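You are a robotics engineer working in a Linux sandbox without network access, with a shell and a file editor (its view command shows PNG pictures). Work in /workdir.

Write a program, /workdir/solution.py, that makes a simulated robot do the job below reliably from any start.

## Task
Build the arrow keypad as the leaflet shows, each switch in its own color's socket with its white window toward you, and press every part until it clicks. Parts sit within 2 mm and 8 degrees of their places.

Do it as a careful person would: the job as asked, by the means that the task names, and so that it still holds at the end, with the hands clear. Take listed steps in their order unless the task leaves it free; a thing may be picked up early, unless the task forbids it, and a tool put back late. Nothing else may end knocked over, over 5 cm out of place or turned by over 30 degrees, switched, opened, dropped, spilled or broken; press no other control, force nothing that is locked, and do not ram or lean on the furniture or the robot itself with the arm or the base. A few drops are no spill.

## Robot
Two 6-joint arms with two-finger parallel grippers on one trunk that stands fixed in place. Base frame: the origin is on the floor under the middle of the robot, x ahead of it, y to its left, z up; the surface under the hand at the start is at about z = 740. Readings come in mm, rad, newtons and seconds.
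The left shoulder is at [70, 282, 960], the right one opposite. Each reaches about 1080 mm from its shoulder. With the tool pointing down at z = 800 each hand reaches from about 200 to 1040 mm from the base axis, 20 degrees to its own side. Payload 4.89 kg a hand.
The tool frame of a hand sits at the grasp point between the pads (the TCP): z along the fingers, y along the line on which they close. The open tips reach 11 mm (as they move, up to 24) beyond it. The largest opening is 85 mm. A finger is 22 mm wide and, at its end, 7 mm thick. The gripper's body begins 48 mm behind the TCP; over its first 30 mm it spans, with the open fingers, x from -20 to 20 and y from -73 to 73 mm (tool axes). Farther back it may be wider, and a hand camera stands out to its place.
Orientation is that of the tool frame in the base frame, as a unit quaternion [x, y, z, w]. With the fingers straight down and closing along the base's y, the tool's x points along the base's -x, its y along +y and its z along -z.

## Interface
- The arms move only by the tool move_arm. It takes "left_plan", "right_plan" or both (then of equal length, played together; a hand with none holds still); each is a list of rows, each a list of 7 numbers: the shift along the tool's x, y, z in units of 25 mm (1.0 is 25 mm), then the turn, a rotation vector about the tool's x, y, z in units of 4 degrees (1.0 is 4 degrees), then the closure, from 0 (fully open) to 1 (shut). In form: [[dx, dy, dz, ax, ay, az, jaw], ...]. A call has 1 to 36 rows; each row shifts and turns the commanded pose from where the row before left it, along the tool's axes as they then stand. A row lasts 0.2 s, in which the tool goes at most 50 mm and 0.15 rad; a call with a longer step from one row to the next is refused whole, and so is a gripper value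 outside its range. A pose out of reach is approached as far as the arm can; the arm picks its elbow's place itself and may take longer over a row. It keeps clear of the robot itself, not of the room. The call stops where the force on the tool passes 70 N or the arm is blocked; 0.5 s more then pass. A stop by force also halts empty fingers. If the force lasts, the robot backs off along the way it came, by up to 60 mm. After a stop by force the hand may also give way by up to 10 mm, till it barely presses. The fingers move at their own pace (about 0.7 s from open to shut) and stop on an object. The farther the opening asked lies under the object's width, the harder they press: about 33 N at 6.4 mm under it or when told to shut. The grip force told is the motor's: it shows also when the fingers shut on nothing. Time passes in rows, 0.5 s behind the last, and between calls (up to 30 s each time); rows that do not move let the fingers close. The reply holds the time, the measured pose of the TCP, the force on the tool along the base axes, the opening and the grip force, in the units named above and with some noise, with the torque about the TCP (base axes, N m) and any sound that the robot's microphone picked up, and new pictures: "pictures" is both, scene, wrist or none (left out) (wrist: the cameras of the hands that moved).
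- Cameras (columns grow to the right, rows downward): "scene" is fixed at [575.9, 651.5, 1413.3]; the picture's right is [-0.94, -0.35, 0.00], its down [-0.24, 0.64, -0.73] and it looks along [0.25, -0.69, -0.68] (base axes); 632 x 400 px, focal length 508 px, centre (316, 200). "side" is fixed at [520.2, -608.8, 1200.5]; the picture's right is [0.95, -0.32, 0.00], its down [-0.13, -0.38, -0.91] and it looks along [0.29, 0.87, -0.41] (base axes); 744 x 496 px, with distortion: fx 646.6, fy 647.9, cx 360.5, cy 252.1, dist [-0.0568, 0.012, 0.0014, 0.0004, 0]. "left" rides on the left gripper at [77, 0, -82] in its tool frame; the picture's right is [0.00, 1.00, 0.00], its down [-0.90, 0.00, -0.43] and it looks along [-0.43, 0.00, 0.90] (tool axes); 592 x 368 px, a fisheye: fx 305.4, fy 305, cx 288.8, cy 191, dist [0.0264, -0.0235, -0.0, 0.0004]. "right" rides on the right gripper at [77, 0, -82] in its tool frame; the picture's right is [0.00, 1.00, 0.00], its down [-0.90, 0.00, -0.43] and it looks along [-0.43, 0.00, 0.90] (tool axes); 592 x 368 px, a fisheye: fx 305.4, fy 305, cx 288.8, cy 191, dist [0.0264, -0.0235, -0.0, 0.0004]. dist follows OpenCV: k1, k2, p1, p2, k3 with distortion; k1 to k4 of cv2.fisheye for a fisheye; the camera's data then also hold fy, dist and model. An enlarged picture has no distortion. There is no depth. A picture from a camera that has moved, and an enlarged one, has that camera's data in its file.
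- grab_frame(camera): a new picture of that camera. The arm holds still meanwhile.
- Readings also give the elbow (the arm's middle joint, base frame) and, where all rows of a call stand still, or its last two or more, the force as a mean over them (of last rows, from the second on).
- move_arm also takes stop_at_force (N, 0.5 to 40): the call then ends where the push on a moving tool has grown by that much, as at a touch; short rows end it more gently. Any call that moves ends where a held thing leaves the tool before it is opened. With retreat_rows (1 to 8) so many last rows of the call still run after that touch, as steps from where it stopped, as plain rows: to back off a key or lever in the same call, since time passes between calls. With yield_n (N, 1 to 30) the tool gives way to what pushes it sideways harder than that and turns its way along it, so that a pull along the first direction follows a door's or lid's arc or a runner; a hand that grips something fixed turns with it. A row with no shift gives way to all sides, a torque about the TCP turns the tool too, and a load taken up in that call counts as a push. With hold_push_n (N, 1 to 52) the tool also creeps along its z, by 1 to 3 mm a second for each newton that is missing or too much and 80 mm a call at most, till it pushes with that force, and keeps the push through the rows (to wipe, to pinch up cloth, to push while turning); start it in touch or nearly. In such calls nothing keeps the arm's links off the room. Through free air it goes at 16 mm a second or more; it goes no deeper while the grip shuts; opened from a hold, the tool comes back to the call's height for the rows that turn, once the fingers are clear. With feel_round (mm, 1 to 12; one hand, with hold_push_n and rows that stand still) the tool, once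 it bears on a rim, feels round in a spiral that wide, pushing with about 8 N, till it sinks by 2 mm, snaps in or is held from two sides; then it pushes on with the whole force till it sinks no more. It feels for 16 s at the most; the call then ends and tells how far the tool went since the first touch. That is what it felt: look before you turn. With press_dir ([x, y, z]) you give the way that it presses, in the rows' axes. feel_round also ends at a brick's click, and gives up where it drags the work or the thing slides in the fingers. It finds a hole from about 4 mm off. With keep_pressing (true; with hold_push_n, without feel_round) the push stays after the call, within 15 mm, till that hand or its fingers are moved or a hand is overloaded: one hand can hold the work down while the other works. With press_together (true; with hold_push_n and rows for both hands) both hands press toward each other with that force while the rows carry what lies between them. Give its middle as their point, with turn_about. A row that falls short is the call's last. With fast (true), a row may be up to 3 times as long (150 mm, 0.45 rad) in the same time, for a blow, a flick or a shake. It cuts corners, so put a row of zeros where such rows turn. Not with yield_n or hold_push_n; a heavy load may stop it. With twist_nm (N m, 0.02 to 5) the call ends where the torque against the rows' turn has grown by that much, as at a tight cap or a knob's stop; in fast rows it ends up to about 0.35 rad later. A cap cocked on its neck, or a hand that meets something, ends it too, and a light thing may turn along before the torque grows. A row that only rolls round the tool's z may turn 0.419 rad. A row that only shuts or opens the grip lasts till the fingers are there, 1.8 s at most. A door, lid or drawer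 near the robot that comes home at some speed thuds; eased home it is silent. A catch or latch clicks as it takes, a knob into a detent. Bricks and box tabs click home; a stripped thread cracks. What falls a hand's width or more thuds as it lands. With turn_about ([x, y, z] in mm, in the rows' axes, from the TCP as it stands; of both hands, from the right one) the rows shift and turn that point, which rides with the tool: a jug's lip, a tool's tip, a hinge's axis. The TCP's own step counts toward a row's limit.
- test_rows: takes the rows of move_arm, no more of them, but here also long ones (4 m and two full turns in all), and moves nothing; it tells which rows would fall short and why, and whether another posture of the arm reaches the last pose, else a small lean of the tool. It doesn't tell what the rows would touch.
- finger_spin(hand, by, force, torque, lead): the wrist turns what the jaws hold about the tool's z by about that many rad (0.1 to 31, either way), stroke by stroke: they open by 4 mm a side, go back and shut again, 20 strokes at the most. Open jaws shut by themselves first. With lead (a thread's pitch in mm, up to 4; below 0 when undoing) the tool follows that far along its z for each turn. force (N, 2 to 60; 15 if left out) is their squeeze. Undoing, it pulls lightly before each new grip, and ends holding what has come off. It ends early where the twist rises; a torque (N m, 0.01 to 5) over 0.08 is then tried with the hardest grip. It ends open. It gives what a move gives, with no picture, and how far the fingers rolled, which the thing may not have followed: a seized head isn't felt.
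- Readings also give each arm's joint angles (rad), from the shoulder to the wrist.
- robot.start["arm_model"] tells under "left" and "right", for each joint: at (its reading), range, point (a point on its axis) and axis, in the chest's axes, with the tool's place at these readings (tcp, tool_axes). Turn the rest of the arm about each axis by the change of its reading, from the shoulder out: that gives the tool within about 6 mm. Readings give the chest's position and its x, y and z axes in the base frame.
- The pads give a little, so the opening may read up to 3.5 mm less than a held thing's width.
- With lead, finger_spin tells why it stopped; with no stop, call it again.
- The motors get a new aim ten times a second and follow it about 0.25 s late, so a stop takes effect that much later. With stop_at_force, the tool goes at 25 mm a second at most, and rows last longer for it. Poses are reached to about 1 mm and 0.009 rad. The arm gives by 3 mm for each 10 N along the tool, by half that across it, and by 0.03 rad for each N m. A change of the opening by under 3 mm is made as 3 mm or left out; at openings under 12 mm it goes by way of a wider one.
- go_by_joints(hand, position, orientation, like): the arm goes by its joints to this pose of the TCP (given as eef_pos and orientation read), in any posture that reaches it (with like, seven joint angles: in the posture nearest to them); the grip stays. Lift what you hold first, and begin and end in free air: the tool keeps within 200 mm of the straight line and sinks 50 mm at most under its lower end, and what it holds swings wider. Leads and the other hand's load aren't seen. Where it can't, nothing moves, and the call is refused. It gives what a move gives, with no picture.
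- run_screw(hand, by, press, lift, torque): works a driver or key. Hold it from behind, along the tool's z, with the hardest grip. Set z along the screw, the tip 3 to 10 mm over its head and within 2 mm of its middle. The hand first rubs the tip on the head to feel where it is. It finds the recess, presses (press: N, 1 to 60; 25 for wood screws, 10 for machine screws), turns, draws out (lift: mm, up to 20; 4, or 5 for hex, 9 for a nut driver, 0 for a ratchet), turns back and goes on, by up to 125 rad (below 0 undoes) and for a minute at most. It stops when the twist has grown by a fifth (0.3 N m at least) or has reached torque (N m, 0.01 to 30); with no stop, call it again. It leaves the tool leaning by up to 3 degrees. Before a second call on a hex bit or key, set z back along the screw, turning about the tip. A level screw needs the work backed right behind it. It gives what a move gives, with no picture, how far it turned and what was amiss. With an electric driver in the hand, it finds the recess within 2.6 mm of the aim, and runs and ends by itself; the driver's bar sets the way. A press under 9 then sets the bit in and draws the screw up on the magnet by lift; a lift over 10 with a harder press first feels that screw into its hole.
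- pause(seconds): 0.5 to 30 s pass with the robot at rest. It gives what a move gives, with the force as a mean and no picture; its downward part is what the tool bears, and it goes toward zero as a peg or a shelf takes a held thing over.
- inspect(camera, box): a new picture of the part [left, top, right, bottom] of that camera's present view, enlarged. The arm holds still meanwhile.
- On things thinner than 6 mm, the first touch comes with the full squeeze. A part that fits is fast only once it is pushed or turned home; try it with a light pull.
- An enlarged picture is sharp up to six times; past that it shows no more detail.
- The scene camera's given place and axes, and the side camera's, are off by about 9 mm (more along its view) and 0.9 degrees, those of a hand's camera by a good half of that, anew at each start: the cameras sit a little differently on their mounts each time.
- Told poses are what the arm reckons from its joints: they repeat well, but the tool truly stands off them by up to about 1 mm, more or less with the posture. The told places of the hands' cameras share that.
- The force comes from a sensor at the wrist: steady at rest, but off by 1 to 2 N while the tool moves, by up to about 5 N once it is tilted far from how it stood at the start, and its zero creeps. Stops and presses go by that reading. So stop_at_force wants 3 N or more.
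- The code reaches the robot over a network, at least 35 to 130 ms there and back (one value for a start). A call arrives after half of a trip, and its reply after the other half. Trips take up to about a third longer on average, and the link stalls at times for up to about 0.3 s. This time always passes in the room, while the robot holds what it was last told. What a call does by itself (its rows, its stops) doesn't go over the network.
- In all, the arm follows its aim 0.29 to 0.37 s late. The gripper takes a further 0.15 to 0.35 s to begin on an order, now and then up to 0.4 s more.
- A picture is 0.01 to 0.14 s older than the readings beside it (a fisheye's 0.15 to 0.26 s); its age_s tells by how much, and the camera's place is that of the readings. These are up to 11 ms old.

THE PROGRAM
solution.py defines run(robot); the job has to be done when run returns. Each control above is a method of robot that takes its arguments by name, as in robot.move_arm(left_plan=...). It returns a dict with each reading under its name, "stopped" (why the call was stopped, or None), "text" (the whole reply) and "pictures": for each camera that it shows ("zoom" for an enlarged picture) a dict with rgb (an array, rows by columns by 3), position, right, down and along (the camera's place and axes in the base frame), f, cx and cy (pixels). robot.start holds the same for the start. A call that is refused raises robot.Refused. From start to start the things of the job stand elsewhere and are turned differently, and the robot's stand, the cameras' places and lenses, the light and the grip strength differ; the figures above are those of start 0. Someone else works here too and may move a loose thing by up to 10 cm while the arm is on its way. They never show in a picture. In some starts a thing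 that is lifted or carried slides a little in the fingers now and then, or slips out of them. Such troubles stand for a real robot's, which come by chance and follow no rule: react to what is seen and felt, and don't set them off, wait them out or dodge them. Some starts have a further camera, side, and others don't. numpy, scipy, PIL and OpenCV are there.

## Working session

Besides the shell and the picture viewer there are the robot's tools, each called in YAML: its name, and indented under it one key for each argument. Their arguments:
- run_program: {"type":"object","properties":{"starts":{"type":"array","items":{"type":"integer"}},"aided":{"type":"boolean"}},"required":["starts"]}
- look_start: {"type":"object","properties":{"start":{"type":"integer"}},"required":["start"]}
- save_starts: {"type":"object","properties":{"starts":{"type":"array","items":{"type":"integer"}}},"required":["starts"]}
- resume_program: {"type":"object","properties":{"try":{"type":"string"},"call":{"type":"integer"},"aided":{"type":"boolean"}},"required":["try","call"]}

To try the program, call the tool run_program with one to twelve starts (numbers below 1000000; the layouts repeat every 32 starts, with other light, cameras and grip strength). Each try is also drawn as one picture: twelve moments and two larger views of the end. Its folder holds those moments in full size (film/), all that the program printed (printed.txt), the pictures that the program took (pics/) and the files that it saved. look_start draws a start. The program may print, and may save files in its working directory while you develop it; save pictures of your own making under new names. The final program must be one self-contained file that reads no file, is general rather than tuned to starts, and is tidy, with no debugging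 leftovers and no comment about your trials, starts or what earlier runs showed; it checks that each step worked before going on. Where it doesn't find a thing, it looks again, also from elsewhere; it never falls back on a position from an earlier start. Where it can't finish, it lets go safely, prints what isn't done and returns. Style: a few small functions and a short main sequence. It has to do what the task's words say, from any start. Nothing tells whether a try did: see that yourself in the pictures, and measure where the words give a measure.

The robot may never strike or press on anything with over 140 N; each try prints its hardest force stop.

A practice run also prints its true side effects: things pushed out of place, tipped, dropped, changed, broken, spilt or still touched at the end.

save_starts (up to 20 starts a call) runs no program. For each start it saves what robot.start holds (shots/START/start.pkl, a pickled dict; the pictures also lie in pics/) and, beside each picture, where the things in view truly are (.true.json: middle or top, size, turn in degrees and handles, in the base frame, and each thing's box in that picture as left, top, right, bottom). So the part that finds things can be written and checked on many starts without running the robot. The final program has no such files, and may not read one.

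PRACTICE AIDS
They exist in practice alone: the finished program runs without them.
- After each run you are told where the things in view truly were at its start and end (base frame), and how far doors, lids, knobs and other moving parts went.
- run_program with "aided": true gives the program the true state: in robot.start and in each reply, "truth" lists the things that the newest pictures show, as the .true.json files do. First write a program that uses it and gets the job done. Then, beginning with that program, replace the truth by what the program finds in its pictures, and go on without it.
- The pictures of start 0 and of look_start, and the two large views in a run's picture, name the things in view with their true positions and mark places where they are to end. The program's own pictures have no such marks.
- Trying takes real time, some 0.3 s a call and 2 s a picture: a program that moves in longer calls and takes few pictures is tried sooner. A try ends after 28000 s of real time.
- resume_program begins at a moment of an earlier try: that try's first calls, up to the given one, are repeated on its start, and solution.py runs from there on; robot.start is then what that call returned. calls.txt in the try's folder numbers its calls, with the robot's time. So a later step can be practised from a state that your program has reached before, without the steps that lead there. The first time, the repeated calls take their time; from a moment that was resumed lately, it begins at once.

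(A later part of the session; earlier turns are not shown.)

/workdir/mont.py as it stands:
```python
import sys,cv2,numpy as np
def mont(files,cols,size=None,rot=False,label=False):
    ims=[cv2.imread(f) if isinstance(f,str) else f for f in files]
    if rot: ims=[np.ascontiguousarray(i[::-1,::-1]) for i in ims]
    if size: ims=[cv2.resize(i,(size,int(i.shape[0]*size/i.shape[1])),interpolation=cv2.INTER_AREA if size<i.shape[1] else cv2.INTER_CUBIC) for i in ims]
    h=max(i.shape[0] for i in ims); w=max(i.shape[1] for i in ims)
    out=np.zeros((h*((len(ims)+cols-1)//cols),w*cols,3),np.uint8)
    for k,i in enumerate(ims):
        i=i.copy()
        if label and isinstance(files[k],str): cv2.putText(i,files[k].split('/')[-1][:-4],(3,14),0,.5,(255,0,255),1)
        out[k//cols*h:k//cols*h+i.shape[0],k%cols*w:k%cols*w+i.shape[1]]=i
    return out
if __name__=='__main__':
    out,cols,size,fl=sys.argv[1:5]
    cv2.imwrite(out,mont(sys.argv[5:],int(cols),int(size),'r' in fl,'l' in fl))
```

```bash
cd /workdir && ls && wc -l src/*.py && cat dev.py trace.py ed.py off.py sm.py
```

```text
__pycache__
case_fit.pkl
case_fit2.pkl
collect.py
dev.py
ed.py
exp1.py
exp2.py
exp3.py
lg.sh
m_c3.py
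m_case.py
m_case2.py
m_dims.py
m_fing.py
m_k.py
m_o.py
m_rec.py
m_s.py
m_x.py
mont.py
mounts.pkl
off.py
pics
raw.py
rb.py
runs
shapes0.py
shots
sm.py
solution.py
src
start0
t1.py
t2.py
tools.py
trace.py
v
  150 src/a_geom.py
   55 src/b_kit.py
  291 src/c_vision.py
  154 src/d_hand.py
   70 src/e_parts.py
  294 src/f_bench.py
  385 src/g_actions.py
 1399 total
import glob as _g
for _f in sorted(_g.glob('/workdir/src/[a-y]_*.py')): exec(compile(open(_f).read(),_f,'exec'))
import sys; sys.path.insert(0,'/workdir')
from tools import overlay,load
from mont import mont
import pickle,glob,time
def ps(T):
    if T is None: return 'None'
    g=gap(np.eye(4),T); return '[%.1f %.1f %.1f|%.1f %.1f %.1f]'%(*g[:3],*np.degrees(g[3:]))
# development only: logs what the program does into log.txt and keeps its views
import sys,time,pickle,traceback,functools,os
_t0=time.time(); _log=open('log.txt','w'); _n=[0]; _depth=[0]; _B=[None]
def LOG(*a): print('%4d'%(time.time()-_t0),' '*_depth[0]+' '.join(str(x) for x in a),file=_log,flush=True)
def _caller(skip=('play','move','grip','w','_caller','<genexpr>','<listcomp>','push','best_of','lift_over')):
    f=sys._getframe(2)
    while f.f_code.co_name in skip: f=f.f_back
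    return f.f_code.co_name
def _keep(tag,views,items,extra=None):
    _n[0]+=1; name='k%03d_%s'%(_n[0],tag.replace(' ','_'))
    cv2.imwrite(name+'.jpg',mont([cv2.resize(overlay(globals(),v,items),(480,480*v.rgb.shape[0]//v.rgb.shape[1])) for v in views],len(views)))
    D=[]
    for v in views:
        l=dict(v.lens); l['rgb']=cv2.imencode('.png',l['rgb'])[1]
        D.append((l,v.tool,v.camera,[(m.pieces,T) for m,T in v.blockers]))
    pickle.dump((D,[(m.pieces,T) for m,T in items],extra),open(name+'.pkl','wb')); return name[:4]
def _wrap(owner,name,after=None,before=None):
    f=owner[name] if isinstance(owner,dict) else getattr(owner,name)
    def w(*a,**k):
        if before: LOG(name,before(*a,**k)); _depth[0]+=1
        try: r=f(*a,**k)
        finally:
            if before: _depth[0]-=1
        if after:
            s=after(r,*a,**k)
            if s is not None: LOG(name,'->',s)
        return r
    owner.__setitem__(name,w) if isinstance(owner,dict) else setattr(owner,name,w)
_G=globals()
def _play(r,h,poses,**k):
    c=_caller(); R=h.reply; heard=[l for l in R['text'].split('\n') if 'heard' in l]
    if c in('travel','park') and r and not heard: return None
    if c in('let_go','pick','press','insert','set_down','touch','push_in') and r and not heard and list(k.values()) in([],[6],[8],[4]) and 'hold_push_n' not in k: return None
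    b=_B[0]; ex=''
    if h.load and b.case.pose is not None and c=='push_in': ex='rel '+ps(inv(b.case.pose@h.load.seat)@h.pose@h.held)
    elif c=='press': ex='tip %s'%apply(inv(b.case.pose),apply(h.pose,(0,0,tip_of(0)))).round(1)
    else: ex='at %s miss %.1f'%(h.pose[:3,3].round(),apart(h.pose,poses[-1])[0])
    return '%s %s %s w%.1f F%s %s %s %s'%(c,h.side[0],list(k.values()),h.opening,np.round(R[h.side+'_wrist_force']).astype(int),ex,('STOP:'+re.sub(r'stopped in row|\(.*?hand\)','',R['stopped'])[:24]) if R['stopped'] else '',' '.join(heard)[:60])
_wrap(Hand,'play',_play)
def _ref(r,views,model,T,*a,**k):
    c=_caller()
    if c in('fitted','find_fixtures') or (c=='sight_load' and a[1]!=(1,2)): return None
    d=gap(T,r[0]); return '%s found %.2f d[%.1f %.1f %.1f|%.1f %.1f %.1f] %s'%(c,r[1],*d[:3],*np.degrees(d[3:]),_keep(c,views,[(model,r[0])],T))
_wrap(_G,'refine',_ref)
def _rec(r,views,parts,place):
    (p,T),s=r; return '%s %.2f at %s tilt %.0f yaw %.0f of %d %s'%(p.name,s,apply(T,p.model.centre).round(),tilt_of(T),yaw_of(T),len(parts),_keep('rec '+p.name,views,[(p.model,T)],(place,[q.name for q in parts])))
_wrap(_G,'recognise',_rec)
_wrap(Bench,'__init__',lambda r,b,robot:_B.__setitem__(0,b))
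_wrap(Bench,'survey',lambda r,b,a:'%d views %s'%(len(r),_keep('survey',r,[],(b.mat,b.leaflet,b.case.pose)) if r else ''))
_wrap(Bench,'spot_case',lambda r,b,v:ps(r))
_wrap(Bench,'lift_over',lambda r,b,h,g:None if r else 'FAILED %s %s'%(h.side,ps(g)))
_wrap(Bench,'measure_case',lambda r,b,h,*a:'%s %s %s mount %s'%(r,h.side,ps(b.case.pose),ps(h.mount)))
_wrap(Bench,'find_parts',lambda r,b,*a:'mat %s leaflet %s missing %s'%(ps(b.mat),ps(inv(b.mat)@b.leaflet),[p.name for p in b.parts if p.pose is None and not p.done]),lambda b,*a:a)
_wrap(Bench,'locate',None,lambda b,p:p.name)
_wrap(Bench,'touch',lambda r,b,h,s:'%s expected %.2f'%(r,s[2]))
class Watchdog(Exception): pass
def _dog(*a,**k):
    if time.time()-_t0>LIMIT: raise Watchdog('time')
_wrap(Hand,'picture',_dog)
_wrap(_G,'mount',None,lambda b,p:'==== '+p.name)
_wrap(_G,'pick',lambda r,b,p,h,*a:'w%.1f'%h.opening+('' if r else ' FAILED'),lambda b,p,h,g,w,s:'%s %s w%.0f slack %d lean %.0f roll %.0f'%(p.name,h.side,w,s,angle((p.pose@g)[:3,2],-Z),h.roll(p.pose@g)))
_wrap(_G,'shove',None,lambda b,p:p.name)
_wrap(_G,'insert',lambda r,*a:None if r else 'FAILED')
_wrap(_G,'set_down',lambda r,*a:None if r else 'FAILED',lambda b,h,pl,w:'%s tilt %.0f lean %.0f'%(pl[:3,3].round(),tilt_of(pl),angle((pl@inv(h.held))[:3,2],-Z)))
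_wrap(_G,'moving_grip',lambda r,b,p:p.name+(' none' if r is None else ' ok'))
_wrap(_G,'still_holds',lambda r,h,w:None if r else 'LOST w%.1f'%h.opening)
_held=[None]
_wrap(_G,'height_in_socket',lambda r,b,p:None if np.isinf(r) else '%.2f'%r)
def _sl(f):
    def w(h,v):
        a=h.held; r=f(h,v); d=ps(inv(shift(z=18))@h.held@inv(a)@shift(z=18))
        if max(apart(a,h.held))>1.5 or not r: LOG('held change',d,r)
        return r
    return w
sight_load=_sl(sight_load)
import hashlib,glob
def _key(robot): return hashlib.md5(np.round(np.r_[robot.start['left_eef_pos'],robot.start['right_eef_pos']],-1).tobytes()+np.round(robot.start['pictures']['scene']['position'],0).tobytes()).hexdigest()[:10]
_fc,_fp=Bench.find_case,Bench.find_parts
def _find_case(b,calibrate=False):
    if calibrate:
        b.key=_key(b.hands[0].robot); b.first=True; found=sorted(glob.glob('/workdir/runs/*/state_%s.pkl'%b.key))
        if CACHE and found:
            S=pickle.load(open(found[-1],'rb')); b.mat,b.leaflet,b.case.pose=S['mat'],S['leaflet'],S['case']; b.first='cached'
            for h,m in zip(b.hands,S['mounts']): h.mount=m
            for p,T in zip(b.parts,S['parts']): p.pose=T
            return
    _fc(b,calibrate)
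def _find_parts(b,*a):
    first,b.first=b.first,False
    if first!='cached': _fp(b,*a)
    if first is True:
        pickle.dump(dict(mat=b.mat,leaflet=b.leaflet,case=b.case.pose,mounts=[h.mount for h in b.hands],parts=[p.pose for p in b.parts]),open('state_%s.pkl'%b.key,'wb'))
Bench.find_case,Bench.find_parts=_find_case,_find_parts
_mount=mount
def mount(b,p):
    if ONLY is None or any(w in p.name for w in ONLY): _mount(b,p)
_run=run
def run(robot):
    try: _run(robot)
    except Watchdog: LOG('WATCHDOG'); print('watchdog')
    except Exception: LOG(traceback.format_exc()); print(traceback.format_exc()[-300:])
    LOG('END sim time',max(h.reply['time'] for h in _B[0].hands),'not done',[p.name for p in _B[0].parts if not p.done])
def sub(f,a,b):
    f='/workdir/'+(f if '.' in f else __import__('glob').glob('/workdir/src/'+f+'_*.py')[0][9:])
    s=open(f).read(); assert s.count(a)==1,(f,s.count(a),a); open(f,'w').write(s.replace(a,b))
def between(f,a,b,new):
    f='/workdir/'+(f if '.' in f else __import__('glob').glob('/workdir/src/'+f+'_*.py')[0][9:])
    s=open(f).read(); i=s.index(a); j=s.index(b,i+1) if b else len(s); open(f,'w').write(s[:i]+new+s[j:])
# offline reconstruction of the bench from a kept view
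import os; os.environ['OMP_NUM_THREADS']='1'
exec(open('/workdir/dev.py').read())
class FakeRobot:
    def __init__(s,n): s.start=pickle.load(open('/workdir/shots/%d/start.pkl'%(n%32),'rb'))
def bench_at(run,k):
    n=int(run.split('start')[1]); b=Bench(FakeRobot(n))
    S=pickle.load(open(glob.glob(run+'/state_*.pkl')[0],'rb')); b.mat,b.leaflet=S['mat'],S['leaflet']
    D,items,extra=pickle.load(open(glob.glob(run+'/k%03d_*.pkl'%k)[0],'rb'))
    def same(p,q): return len(p)==len(q) and all(a[0]==c[0] and np.allclose(a[1],c[1]) for a,c in zip(p,q))
    for pieces,T in D[-1][3][2:]+items:
        if len(pieces)>=len(b.case.model.pieces) and pieces[0][0]=='white': b.case.model,b.case.pose=Model(pieces,1.5),T; continue
        for p in b.parts[::-1]:
            if same(p.model.pieces,pieces) and p.pose is None: p.pose=T; break
    b.busy=b.hands[0]
    return b
def P(b,name): return next(p for p in b.parts if p.name==name)
def views_of(f):
    D,items,extra=pickle.load(open(f,'rb')); V=[]
    for l,tool,cam,bl in D:
        l=dict(l); l['rgb']=cv2.imdecode(l['rgb'],1); v=View(l,tool,np.eye(4),[(Model(p,5),T) for p,T in bl]); v.camera=cam; V.append(v)
    return V,items,extra
# one line a part: what happened
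import sys,re
for run in sys.argv[1:]:
    out=[]; cur=['pre']; t0=0
    for l in open(run+'/log.txt'):
        m=re.match(r'\s*(\d+) +(.*)',l)
        if not m: cur.append('!!'+l.strip()[:80]); continue
        t,s=int(m[1]),m[2]; c=None
        if s.startswith('mount'): out.append(cur); cur=[''.join(w[0] for w in s.split()[2:])+'@%d'%t]
        elif s.startswith('pick ->'): c='X' if 'FAILED' in s else None
        elif s.startswith('pick '): c='pick(%s%s,%s)'%(''.join(w[0] for w in s.split()[1:-8]),s.split()[-8][0].upper(),s.split()[-3])
        elif s.startswith('set_down ->'): c='setX'
        elif s.startswith('set_down'): c='set'+s.split('tilt ')[1].split()[0]
        elif 'LOST' in s: c='LOST'
        elif s.startswith('insert'): c='insX'
        elif s.startswith('locate'): c='loc'
        elif s.startswith('shove'): c='SHOVE'
        elif s.startswith('find_parts ->'): c='fp'+(s.split('missing ')[1].strip() if '[]' not in s else '')
        elif s.startswith('measure_case'): c='mc' if 'True' in s else 'mcX'
        elif s.startswith('lift_over'): c='travelX'
        elif s.startswith('moving_grip') and 'none' in s: c='nogrip'
        elif s.startswith('held change'): c='slid'+('' if 'True' in s else '?')
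        elif s.startswith('play -> push_in'): c=('P' if '[23]' in s else 'i')+s.split('|')[0].split()[-1]+('*' if 'heard' in s else '')
        elif s.startswith('play -> press'): c='press'+('*' if 'heard' in s else '')
        elif s.startswith('play') and ('heard' in s or ('STOP' in s and not re.match('play -> (set_down|touch)',s))): c='<%s %s>'%(s.split()[2],(s.split('STOP:')[-1] if 'STOP' in s else s.split('heard:')[-1]).strip()[:28])
        elif s.startswith('height_in'): c='H'+s.split()[-1]
        elif s.startswith('refine ->') and float(s.split()[4])<0.5 and 'measure' not in s: c='%s%s:%s'%(s.split()[2][:7],s.split()[4],s.split()[-1])
        elif s.startswith('recognise') and float(re.search(r' (-?\d\.\d\d) ',s)[1])<0.74: c='rec%s:%s'%(re.search(r' (-?\d\.\d\d) ',s)[1],s.split()[-1])
        elif s.startswith(('WATCH','Trace')): c=s[:70]
        if c: cur.append(c)
    out.append(cur)
    print('##',run.split('/')[-1]); plain=re.compile(r'^\w+@\d+ pick\(\w+,\d+\)( i-?[\d.]+\*?)( P-?[\d.]+\*?)?( press\*)? H-?[01]\.\d+$')
    for cur in out:
        s=' '.join(cur)
        if not plain.match(s): print(' ',s[:600])
```

```bash
cd /workdir && cat src/a_geom.py src/b_kit.py src/d_hand.py
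```

```text
import itertools
import re

import cv2
import numpy as np
from scipy.spatial import ConvexHull
from scipy.spatial.transform import Rotation

X, Y, Z = np.eye(3)
TABLE, MAT = 740.0, 750.0


# ---------------------------------------------------------------- poses (4 x 4, mm)

def shift(x=0.0, y=0.0, z=0.0):
    T = np.eye(4)
    T[:3, 3] = x, y, z
    return T


def turn(axis, degrees):
    T = np.eye(4)
    T[:3, :3] = cv2.Rodrigues(np.radians(degrees) * np.asarray(axis, float))[0]
    return T


def inv(T):
    return np.linalg.inv(T)


def apply(T, points):
    return np.asarray(points, float) @ T[:3, :3].T + T[:3, 3]


def rotated(T):
    """The turn of a pose without its shift."""
    return shift(*-T[:3, 3]) @ T


def unit(v):
    return v / (np.linalg.norm(v, axis=-1, keepdims=True) + 1e-12)


def nudge(T, step):
    """T shifted by step[:3] and turned about its own origin by step[3:] (rad), in base axes."""
    out = shift(*(T[:3, 3] + step[:3]))
    out[:3, :3] = cv2.Rodrigues(step[3:])[0] @ T[:3, :3]
    return out


def gap(A, B):
    """The step that nudges A onto B."""
    return np.r_[B[:3, 3] - A[:3, 3], Rotation.from_matrix(B[:3, :3] @ A[:3, :3].T).as_rotvec()]


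def apart(A, B):
    """Distance (mm) and angle (degrees) between two poses."""
    step = gap(A, B)
    return np.linalg.norm(step[:3]), np.degrees(np.linalg.norm(step[3:]))


def angle(a, b):
    return np.degrees(np.arccos(np.clip(unit(a) @ unit(b), -1, 1)))


def tilt_of(T):
    return angle(T[:3, 2], Z)


def yaw_of(T):
    return np.degrees(np.arctan2(T[1, 0] - T[0, 1], T[0, 0] + T[1, 1]))


# ---------------------------------------------------------------- shapes

def box(x0, x1, y0, y1, z0, z1):
    return np.array(list(itertools.product((x0, x1), (y0, y1), (z0, z1))), float)


def squares(*levels, bevel=0.0):
    """A stack of (half width, height) squares, with cut corners."""
    return np.array([(sx * (w - a), sy * (w - b), z) for w, z in levels for a, b in ((bevel, 0), (0, bevel))
                     for sx in (-1, 1) for sy in (-1, 1)], float)


def discs(*levels, at=(0, 0), sides=24):
    """A stack of (radius, height) circles."""
    angles = np.arange(sides) * 2 * np.pi / sides
    return np.array([(at[0] + r * np.cos(a), at[1] + r * np.sin(a), z) for r, z in levels for a in angles])


class Model:
    """A rigid thing made of convex pieces, each given as (colour, corners)."""

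    def __init__(self, pieces, spacing=0.7):
        self.pieces = pieces
        self.colours = np.array([colour for colour, _ in pieces] + ["none"])
        self.corners = np.vstack([corners for _, corners in pieces])
        self.centre = (self.corners.min(0) + self.corners.max(0)) / 2
        self.radius = np.linalg.norm(self.corners - self.centre, axis=1).max()
        planes, edges = [], []
        for index, (_, corners) in enumerate(pieces):
            hull = ConvexHull(corners)
            normals = hull.equations[:, :3]
            planes.append(np.unique(hull.equations.round(5) + 0.0, axis=0))
            for face, k in itertools.product(range(len(normals)), range(3)):
                other = hull.neighbors[face, k]
                if other > face and normals[face] @ normals[other] < 0.9999:
                    a, b = corners[np.delete(hull.simplices[face], k)]
                    count = int(round(np.linalg.norm(b - a) / spacing))
                    edges += [np.r_[a + (b - a) * (i + 0.5) / count, unit(b - a), normals[face], normals[other], index]
                              for i in range(count)]
        self.planes = np.vstack(planes).astype(np.float32)
        self.first_plane = np.cumsum([0] + [len(p) for p in planes[:-1]])
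        self.edges = np.array(edges).reshape(-1, 13)

    def distance(self, T, points):
        """Roughly how far each point lies outside the thing (below 0: inside)."""
        heights = self.planes[:, :3] @ apply(inv(T), points).T + self.planes[:, 3:]
        return np.maximum.reduceat(heights, self.first_plane).min(0)

    def cast(self, T, eye, targets):
        """For each ray from eye through a target: the piece met first (-1 for none) and its distance."""
        back = inv(T)
        eye = apply(back, eye)
        rays = unit(apply(back, targets) - eye)
        near = np.sum((self.centre - eye) ** 2) - (rays @ (self.centre - eye)) ** 2 < self.radius ** 2
        slope = self.planes[:, :3] @ rays[near].T.astype(np.float32) + 1e-9
        reach = -(self.planes[:, :3] @ eye.astype(np.float32) + self.planes[:, 3])[:, None] / slope
        enter = np.maximum.reduceat(np.where(slope < 0, reach, 0), self.first_plane)
        leave = np.minimum.reduceat(np.where(slope > 0, reach, np.inf), self.first_plane)
        enter[enter >= leave] = np.inf
        piece, distance = np.full(len(rays), -1), np.full(len(rays), np.inf)
        piece[near], distance[near] = enter.argmin(0), enter.min(0)
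        return np.where(np.isfinite(distance), piece, -1), distance

    def outline(self, T, eye):
        """Points on the visible colour borders and creases, with outward normals and the colours on both sides."""
        ray = self.edges[:, :3] - apply(inv(T), eye)
        first, second = (ray * self.edges[:, 6:9]).sum(1), (ray * self.edges[:, 9:12]).sum(1)
        crease = (first < 0) & (second < 0) & ((self.edges[:, 6:9] * self.edges[:, 9:12]).sum(1) < 0.5)
        use = (first * second < 0) | crease
        edges, crease = self.edges[use], crease[use]
        normal = unit(np.cross(edges[:, 3:6], ray[use]))
        normal *= np.where((normal * (edges[:, 6:9] + edges[:, 9:12])).sum(1) < 0, -1, 1)[:, None]
        points, normal = apply(T, edges[:, :3]), normal @ T[:3, :3].T
        inner, outer = self.cast(T, eye, np.vstack([points - 0.15 * normal, points + 0.35 * normal]))[0].reshape(2, -1)
        keep = (inner == edges[:, 12]) & np.where(crease, outer == inner, self.colours[inner] != self.colours[outer])
        keep &= self.colours[inner] != "rough"
        return points[keep], normal[keep], self.colours[inner[keep]], self.colours[outer[keep]]


# ---------------------------------------------------------------- the kit (X right, Y back, Z up, as on the leaflet)

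SOCKETS = {"blue": (12, -30), "red": (12, -8), "yellow": (-10, -30), "green": (34, -30)}
ARROWS = {"blue": 180, "red": 0, "yellow": 90, "green": -90}
SHAFTS = (64, 28), (64, -12)
DISPLAY_AT, CONTROLLER_AT = (-2, 31), (-60, 0)
STRIPS = [box(x - 2.2, x + 2.2, y - half, y + half, 0, 8.5)
          for x, y, half in ((-68.89, 0, 26.8), (-51.11, 0, 26.8), (-21, 31, 10.25), (17, 31, 7.7))]
CASE_HEIGHT, BARE_PLATE = 20, (-26, -5, 0)


def case_pieces():
    pieces = [("white", box(-84, 84, -50, 50, -0.1, 0)), ("rough", box(-86, 86, -52, 52, -CASE_HEIGHT, -0.1))]
    for colour, place in SOCKETS.items():
        pieces += [(colour, squares((10.4, 0), (10.4, 0.02)) + (*place, 0)),
                   ("white", squares((8, 0), (8, 0.04)) + (*place, 0)),
                   ("rough", squares((7, 0), (7, 0.06)) + (*place, 0))]
    pieces += [("black", strip) for strip in STRIPS]
    pieces += [("black", discs((2.5, 0), (2.5, 0.5), at=at, sides=12)) for at in itertools.product((-79, 79), (-45, 45))]
    return pieces + [("rough", discs((3, 0), (3, 13), at=at, sides=8)) for at in SHAFTS]


def switch_pieces(colour):
    return [(colour, squares((7.8, 0), (7.8, 2.5), (5.92, 6.7))),
            (colour, box(-2, 2, -0.6, 0.6, 6, 10.3)), (colour, box(-0.6, 0.6, -2, 2, 6, 10.3)),
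            ("white", box(-3.05, 3.05, -7.25, -4.55, 2.5, 6.85)),
            ("black", squares((6.97, 0), (6.97, -3.1), (5.7, -5))),
            ("rough", discs((2, -4), (2, -7.3), (1.2, -8.3), sides=8))]


def keycap_pieces(colour):
    head = np.array([(x, y, z) for x, y in ((-4.5, 0), (4.5, 0), (0, 5.25)) for z in (11.99, 12.15)])
    arrow = [apply(turn(Z, ARROWS[colour]), corners) for corners in (head, box(-1.33, 1.33, -5, 0, 11.99, 12.15))]
    return ([(colour, squares((8.95, 0), (8.95, 4), (6.67, 12), bevel=0.9))]
            + [("black" if colour == "yellow" else "white", corners) for corners in arrow])


def knob_pieces():
    return [("black", discs((9.6, 0.05), (10, 0.6), (10, 15.2), (9.6, 15.8))), ("bore", discs((3.1, 0), (3.1, 1), sides=12))]


def display_pieces():
    return [("blue", box(-22, 22, -13, 13, 0, 1.5)), ("blue", box(-16.45, 16.45, -7.45, 11.45, 1, 3.9)),
            ("black", box(-16.5, 16.5, -7.5, 11.5, 3.85, 3.95)), ("orange", box(-7, 7, -13.1, -7.5, 1.5, 2.8)),
            ("rough", box(-20.3, -17.8, -8.9, 8.9, -2.5, 0)), ("rough", box(17.8, 20.3, -6.4, 6.4, -2.5, 0)),
            ("rough", box(-19.4, -18.7, -8, 8, -8.4, 0)), ("rough", box(18.7, 19.4, -5.4, 5.4, -8.4, 0))]


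def controller_pieces():
    return [("purple", box(-10.5, 10.5, -25.6, 25.6, 0, 1.5)), ("black", box(-3.6, 3.6, -7.6, -0.4, 1, 2.6)),
            ("silver", box(-4.35, 4.35, 19.5, 26.5, 1, 4.4))] + [
        ("rough", box(x - half, x + half, -24.1 - half, 24.1 + half, -depth, 0))
        for x in (-8.89, 8.89) for half, depth in ((1.27, 2.5), (0.35, 8.4))]
# ---------------------------------------------------------------- the arms

DOWN = turn(Y, 180)
CAMERA_LEAN = 25.47
CAMERA = shift(77, 0, -82) @ turn(Y, -CAMERA_LEAN) @ turn(Z, 90)
UPPER_ARM, FOREARM, SIDE_STEP, WRIST_LINK, TOOL_LENGTH = 425, 392, 134, 100, 242
PAD = [(side * (6.5 + 4.5 * np.cos(a)), 4.5 * np.sin(a) - 4.5) for side in (-1, 1) for a in np.radians([0, 30, 60, 90])]
FINGER = Model([("rough", np.array([(x, y, z) for x, z in PAD + [(-11, -37.5), (11, -37.5)] for y in (0, 7)])),
                ("rough", np.vstack([box(-7.1, 7.1, 5, 11, -40, -6.7), box(-7.1, 7.1, 5, 13.4, -40, -9.2)])),
                ("rough", box(-14, 14, 3, 30, -80, -36))], spacing=2.5)
FINGER_BALLS = np.array([(*point, 0.8) for point in FINGER.edges[:, :3] if point[2] > -26] + [(0, 15, -42, 21)])
BODY_BALLS = np.array([(0, 20, -68, 28), (0, -20, -68, 28), (0, 0, -105, 45), (0, 0, -140, 47), (-40, 0, -100, 31),
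                       (82, 0, -102, 26), (52, 0, -112, 25), (0, 0, -190, 52), (0, 0, -TOOL_LENGTH, 68)])


def tip_of(opening):
    """How far the fingertips reach beyond the TCP."""
    return 24.2 - (opening - 9) ** 2 / 430


def gripper_balls(opening):
    """Centres (tool frame) and radii of balls that enclose the fingers and the gripper, with a margin."""
    knuckle = [(0, 44 + opening / 12, -68, 26), (0, 32 + opening / 6, -46, 25)]
    finger = np.vstack([FINGER_BALLS + (0, opening / 2, tip_of(opening), 0), knuckle])
    balls = np.vstack([finger, finger * (1, -1, 1, 1), BODY_BALLS])
    return balls[:, :3], balls[:, 3]


class Hand:
    """One arm: its reach, its moves and its camera. load is the part that it holds, held that part's pose in it."""

    def __init__(self, robot, side):
        self.robot, self.side, self.reply = robot, side, robot.start
        self.shoulder = np.add(robot.start["chest position"], robot.start["arm_model"][side]["point"][0])
        self.aim, self.jaw, self.mount = self.pose, 0.0, np.eye(4)
        self.clicks = 0
        self.load = self.held = None

    @property
    def pose(self):
        T = shift(*self.reply[self.side + "_eef_pos"])
        T[:3, :3] = Rotation.from_quat(self.reply[self.side + "_orientation"]).as_matrix()
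        return T

    @property
    def opening(self):
        return self.reply[self.side + "_width"]

    @property
    def force(self):
        return np.array(self.reply[self.side + "_wrist_force"])

    def wrist(self, place, direction):
        """For a TCP place and tool direction: the wrist's frame at zero roll, and the arm plane's normal."""
        centre = place - TOOL_LENGTH * direction
        out = centre - self.shoulder
        side_step = SIDE_STEP * np.sign(self.shoulder[1])
        heading = np.arctan2(out[1], out[0]) + np.arcsin(np.clip(side_step / np.hypot(*out[:2]), -1, 1))
        normal = np.array([-np.sin(heading), np.cos(heading), 0])
        back = unit(np.cross(normal, direction))
        T = shift(*centre)
        T[:3, :3] = np.column_stack([back, np.cross(direction, back), direction])
        return T, normal

    def roll(self, T):
        """The last joint's angle in degrees."""
        return yaw_of(inv(self.wrist(T[:3, 3], T[:3, 2])[0]) @ T)

    def stretch(self, T):
        """The arm's length in use as a share of the whole; over 1 where a joint would near its end."""
        wrist, normal = self.wrist(T[:3, 3], T[:3, 2])
        if abs(yaw_of(inv(wrist) @ T)) > 169 or abs(normal @ T[:3, 2]) > 0.86:
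            return 2.0
        out = apply(wrist, WRIST_LINK * X) - self.shoulder
        length = np.linalg.norm(out - normal * (out @ normal))
        return length / (UPPER_ARM + FOREARM - 8) if length > 200 else 2.0

    def balls(self, T, opening):
        """Centres and radii of balls that enclose the gripper and the wrist at a tool pose."""
        centres, radii = gripper_balls(opening)
        wrist, normal = self.wrist(T[:3, 3], T[:3, 2])
        joint = apply(wrist, WRIST_LINK * X) + np.outer((-90, 0, 90), normal)
        return np.vstack([apply(T, centres), joint]), np.r_[radii, 70, 70, 70]

    def path(self, start, goal, step=45.0):
        """Poses, one a row, along a straight line, rolling the way that the last joint allows."""
        rolls = self.roll(start), self.roll(goal)
        turning = abs(rolls[1] - rolls[0]) + angle(start[:3, 2], goal[:3, 2])
        count = int(max(apart(start, goal)[0] / step, turning / 7)) + 1
        while True:
            poses = []
            for s in np.linspace(0, 1, count + 1):
                between = (1 - s) * start + s * goal
                wrist = self.wrist(between[:3, 3], unit(between[:3, 2]))[0]
                poses.append(wrist @ shift(z=TOOL_LENGTH) @ turn(Z, (1 - s) * rolls[0] + s * rolls[1]))
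            if max(apart(a, b)[1] for a, b in zip(poses, poses[1:])) < 8.3:
                return poses[1:]
            count += 1

    def play(self, poses, pressing=False, **options):
        """Runs the poses as rows. Returns whether all of them ran. pressing: the hand may be held back by a contact."""
        for first in range(0, len(poses), 36):
            chunk = [self.aim] + poses[first:first + 36]
            steps = [gap(np.eye(4), inv(a) @ b) for a, b in zip(chunk, chunk[1:])]
            rows = [[*(s[:3] / 25).tolist(), *(np.degrees(s[3:]) / 4).tolist(), self.jaw] for s in steps]
            self.reply = self.robot.move_arm(**{self.side + "_plan": rows}, **options)
            self.clicks += len(re.findall(r"heard:.*(?:snap|click)", self.reply["text"]))
            miss = apart(self.pose, chunk[-1])[0]
            if self.reply["stopped"] or miss > 20:
                self.aim = self.pose
                return False
            self.aim = nudge(chunk[-1], (not pressing) * np.clip(miss / 1.2, 0.3, 1) * gap(chunk[-1], self.pose))
        return True

    def move(self, *goals, step=45.0, **options):
        poses = [self.aim]
        for goal in goals:
            poses += self.path(poses[-1], goal, step)
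        return self.play(poses[1:] + poses[-1:] * 3, **options)

    def push(self, force, wiggle=0.0):
        """Presses along the tool's z with a force, while circling with a radius of wiggle mm."""
        circle = [self.aim @ shift(wiggle * np.cos(a), wiggle * np.sin(a)) for a in np.linspace(0, 4 * np.pi, 10)]
        self.play(circle + [self.aim] * 3, hold_push_n=force)
        self.aim = self.pose

    def grip(self, opening):
        """Moves the fingers alone, and waits for them."""
        self.open_to(opening)
        self.play([self.aim] * 4)

    def open_to(self, opening):
        """Sets the opening that the next rows ask for, unless the hand holds a load."""
        if not self.load:
            self.jaw = float(np.clip(1 - opening / 85.2, 0, 1))

    def picture(self, point=None, radius=0):
        """The camera's whole picture, or an enlarged one of radius mm around point."""
        if point is None:
            picture = self.robot.grab_frame(camera=self.side)["pictures"][self.side]
        else:
            lens, camera = self.robot.start["pictures"][self.side], self.pose @ CAMERA @ self.mount
            size = np.array(lens["rgb"].shape[1::-1])
            half = np.clip(lens["f"] * radius / np.linalg.norm(point - camera[:3, 3]), 50, size[1] / 2)
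            middle = np.clip(project(lens, camera, np.asarray(point, float)), half, size - half)
            box = np.r_[middle - half, middle + half].round().astype(int).tolist()
            picture = self.robot.inspect(camera=self.side, box=box)["pictures"]["zoom"]
        tool = told_camera(picture) @ inv(CAMERA)
        tool[:3, 3] = self.pose[:3, 3]
        finger = shift(0, self.opening / 2, tip_of(self.opening))
        blockers = [(FINGER, tool @ turn(Z, a) @ finger) for a in (0, 180)]
        return View(picture, tool, self.mount, blockers + ([(self.load.model, tool @ self.held)] if self.load else []))
```

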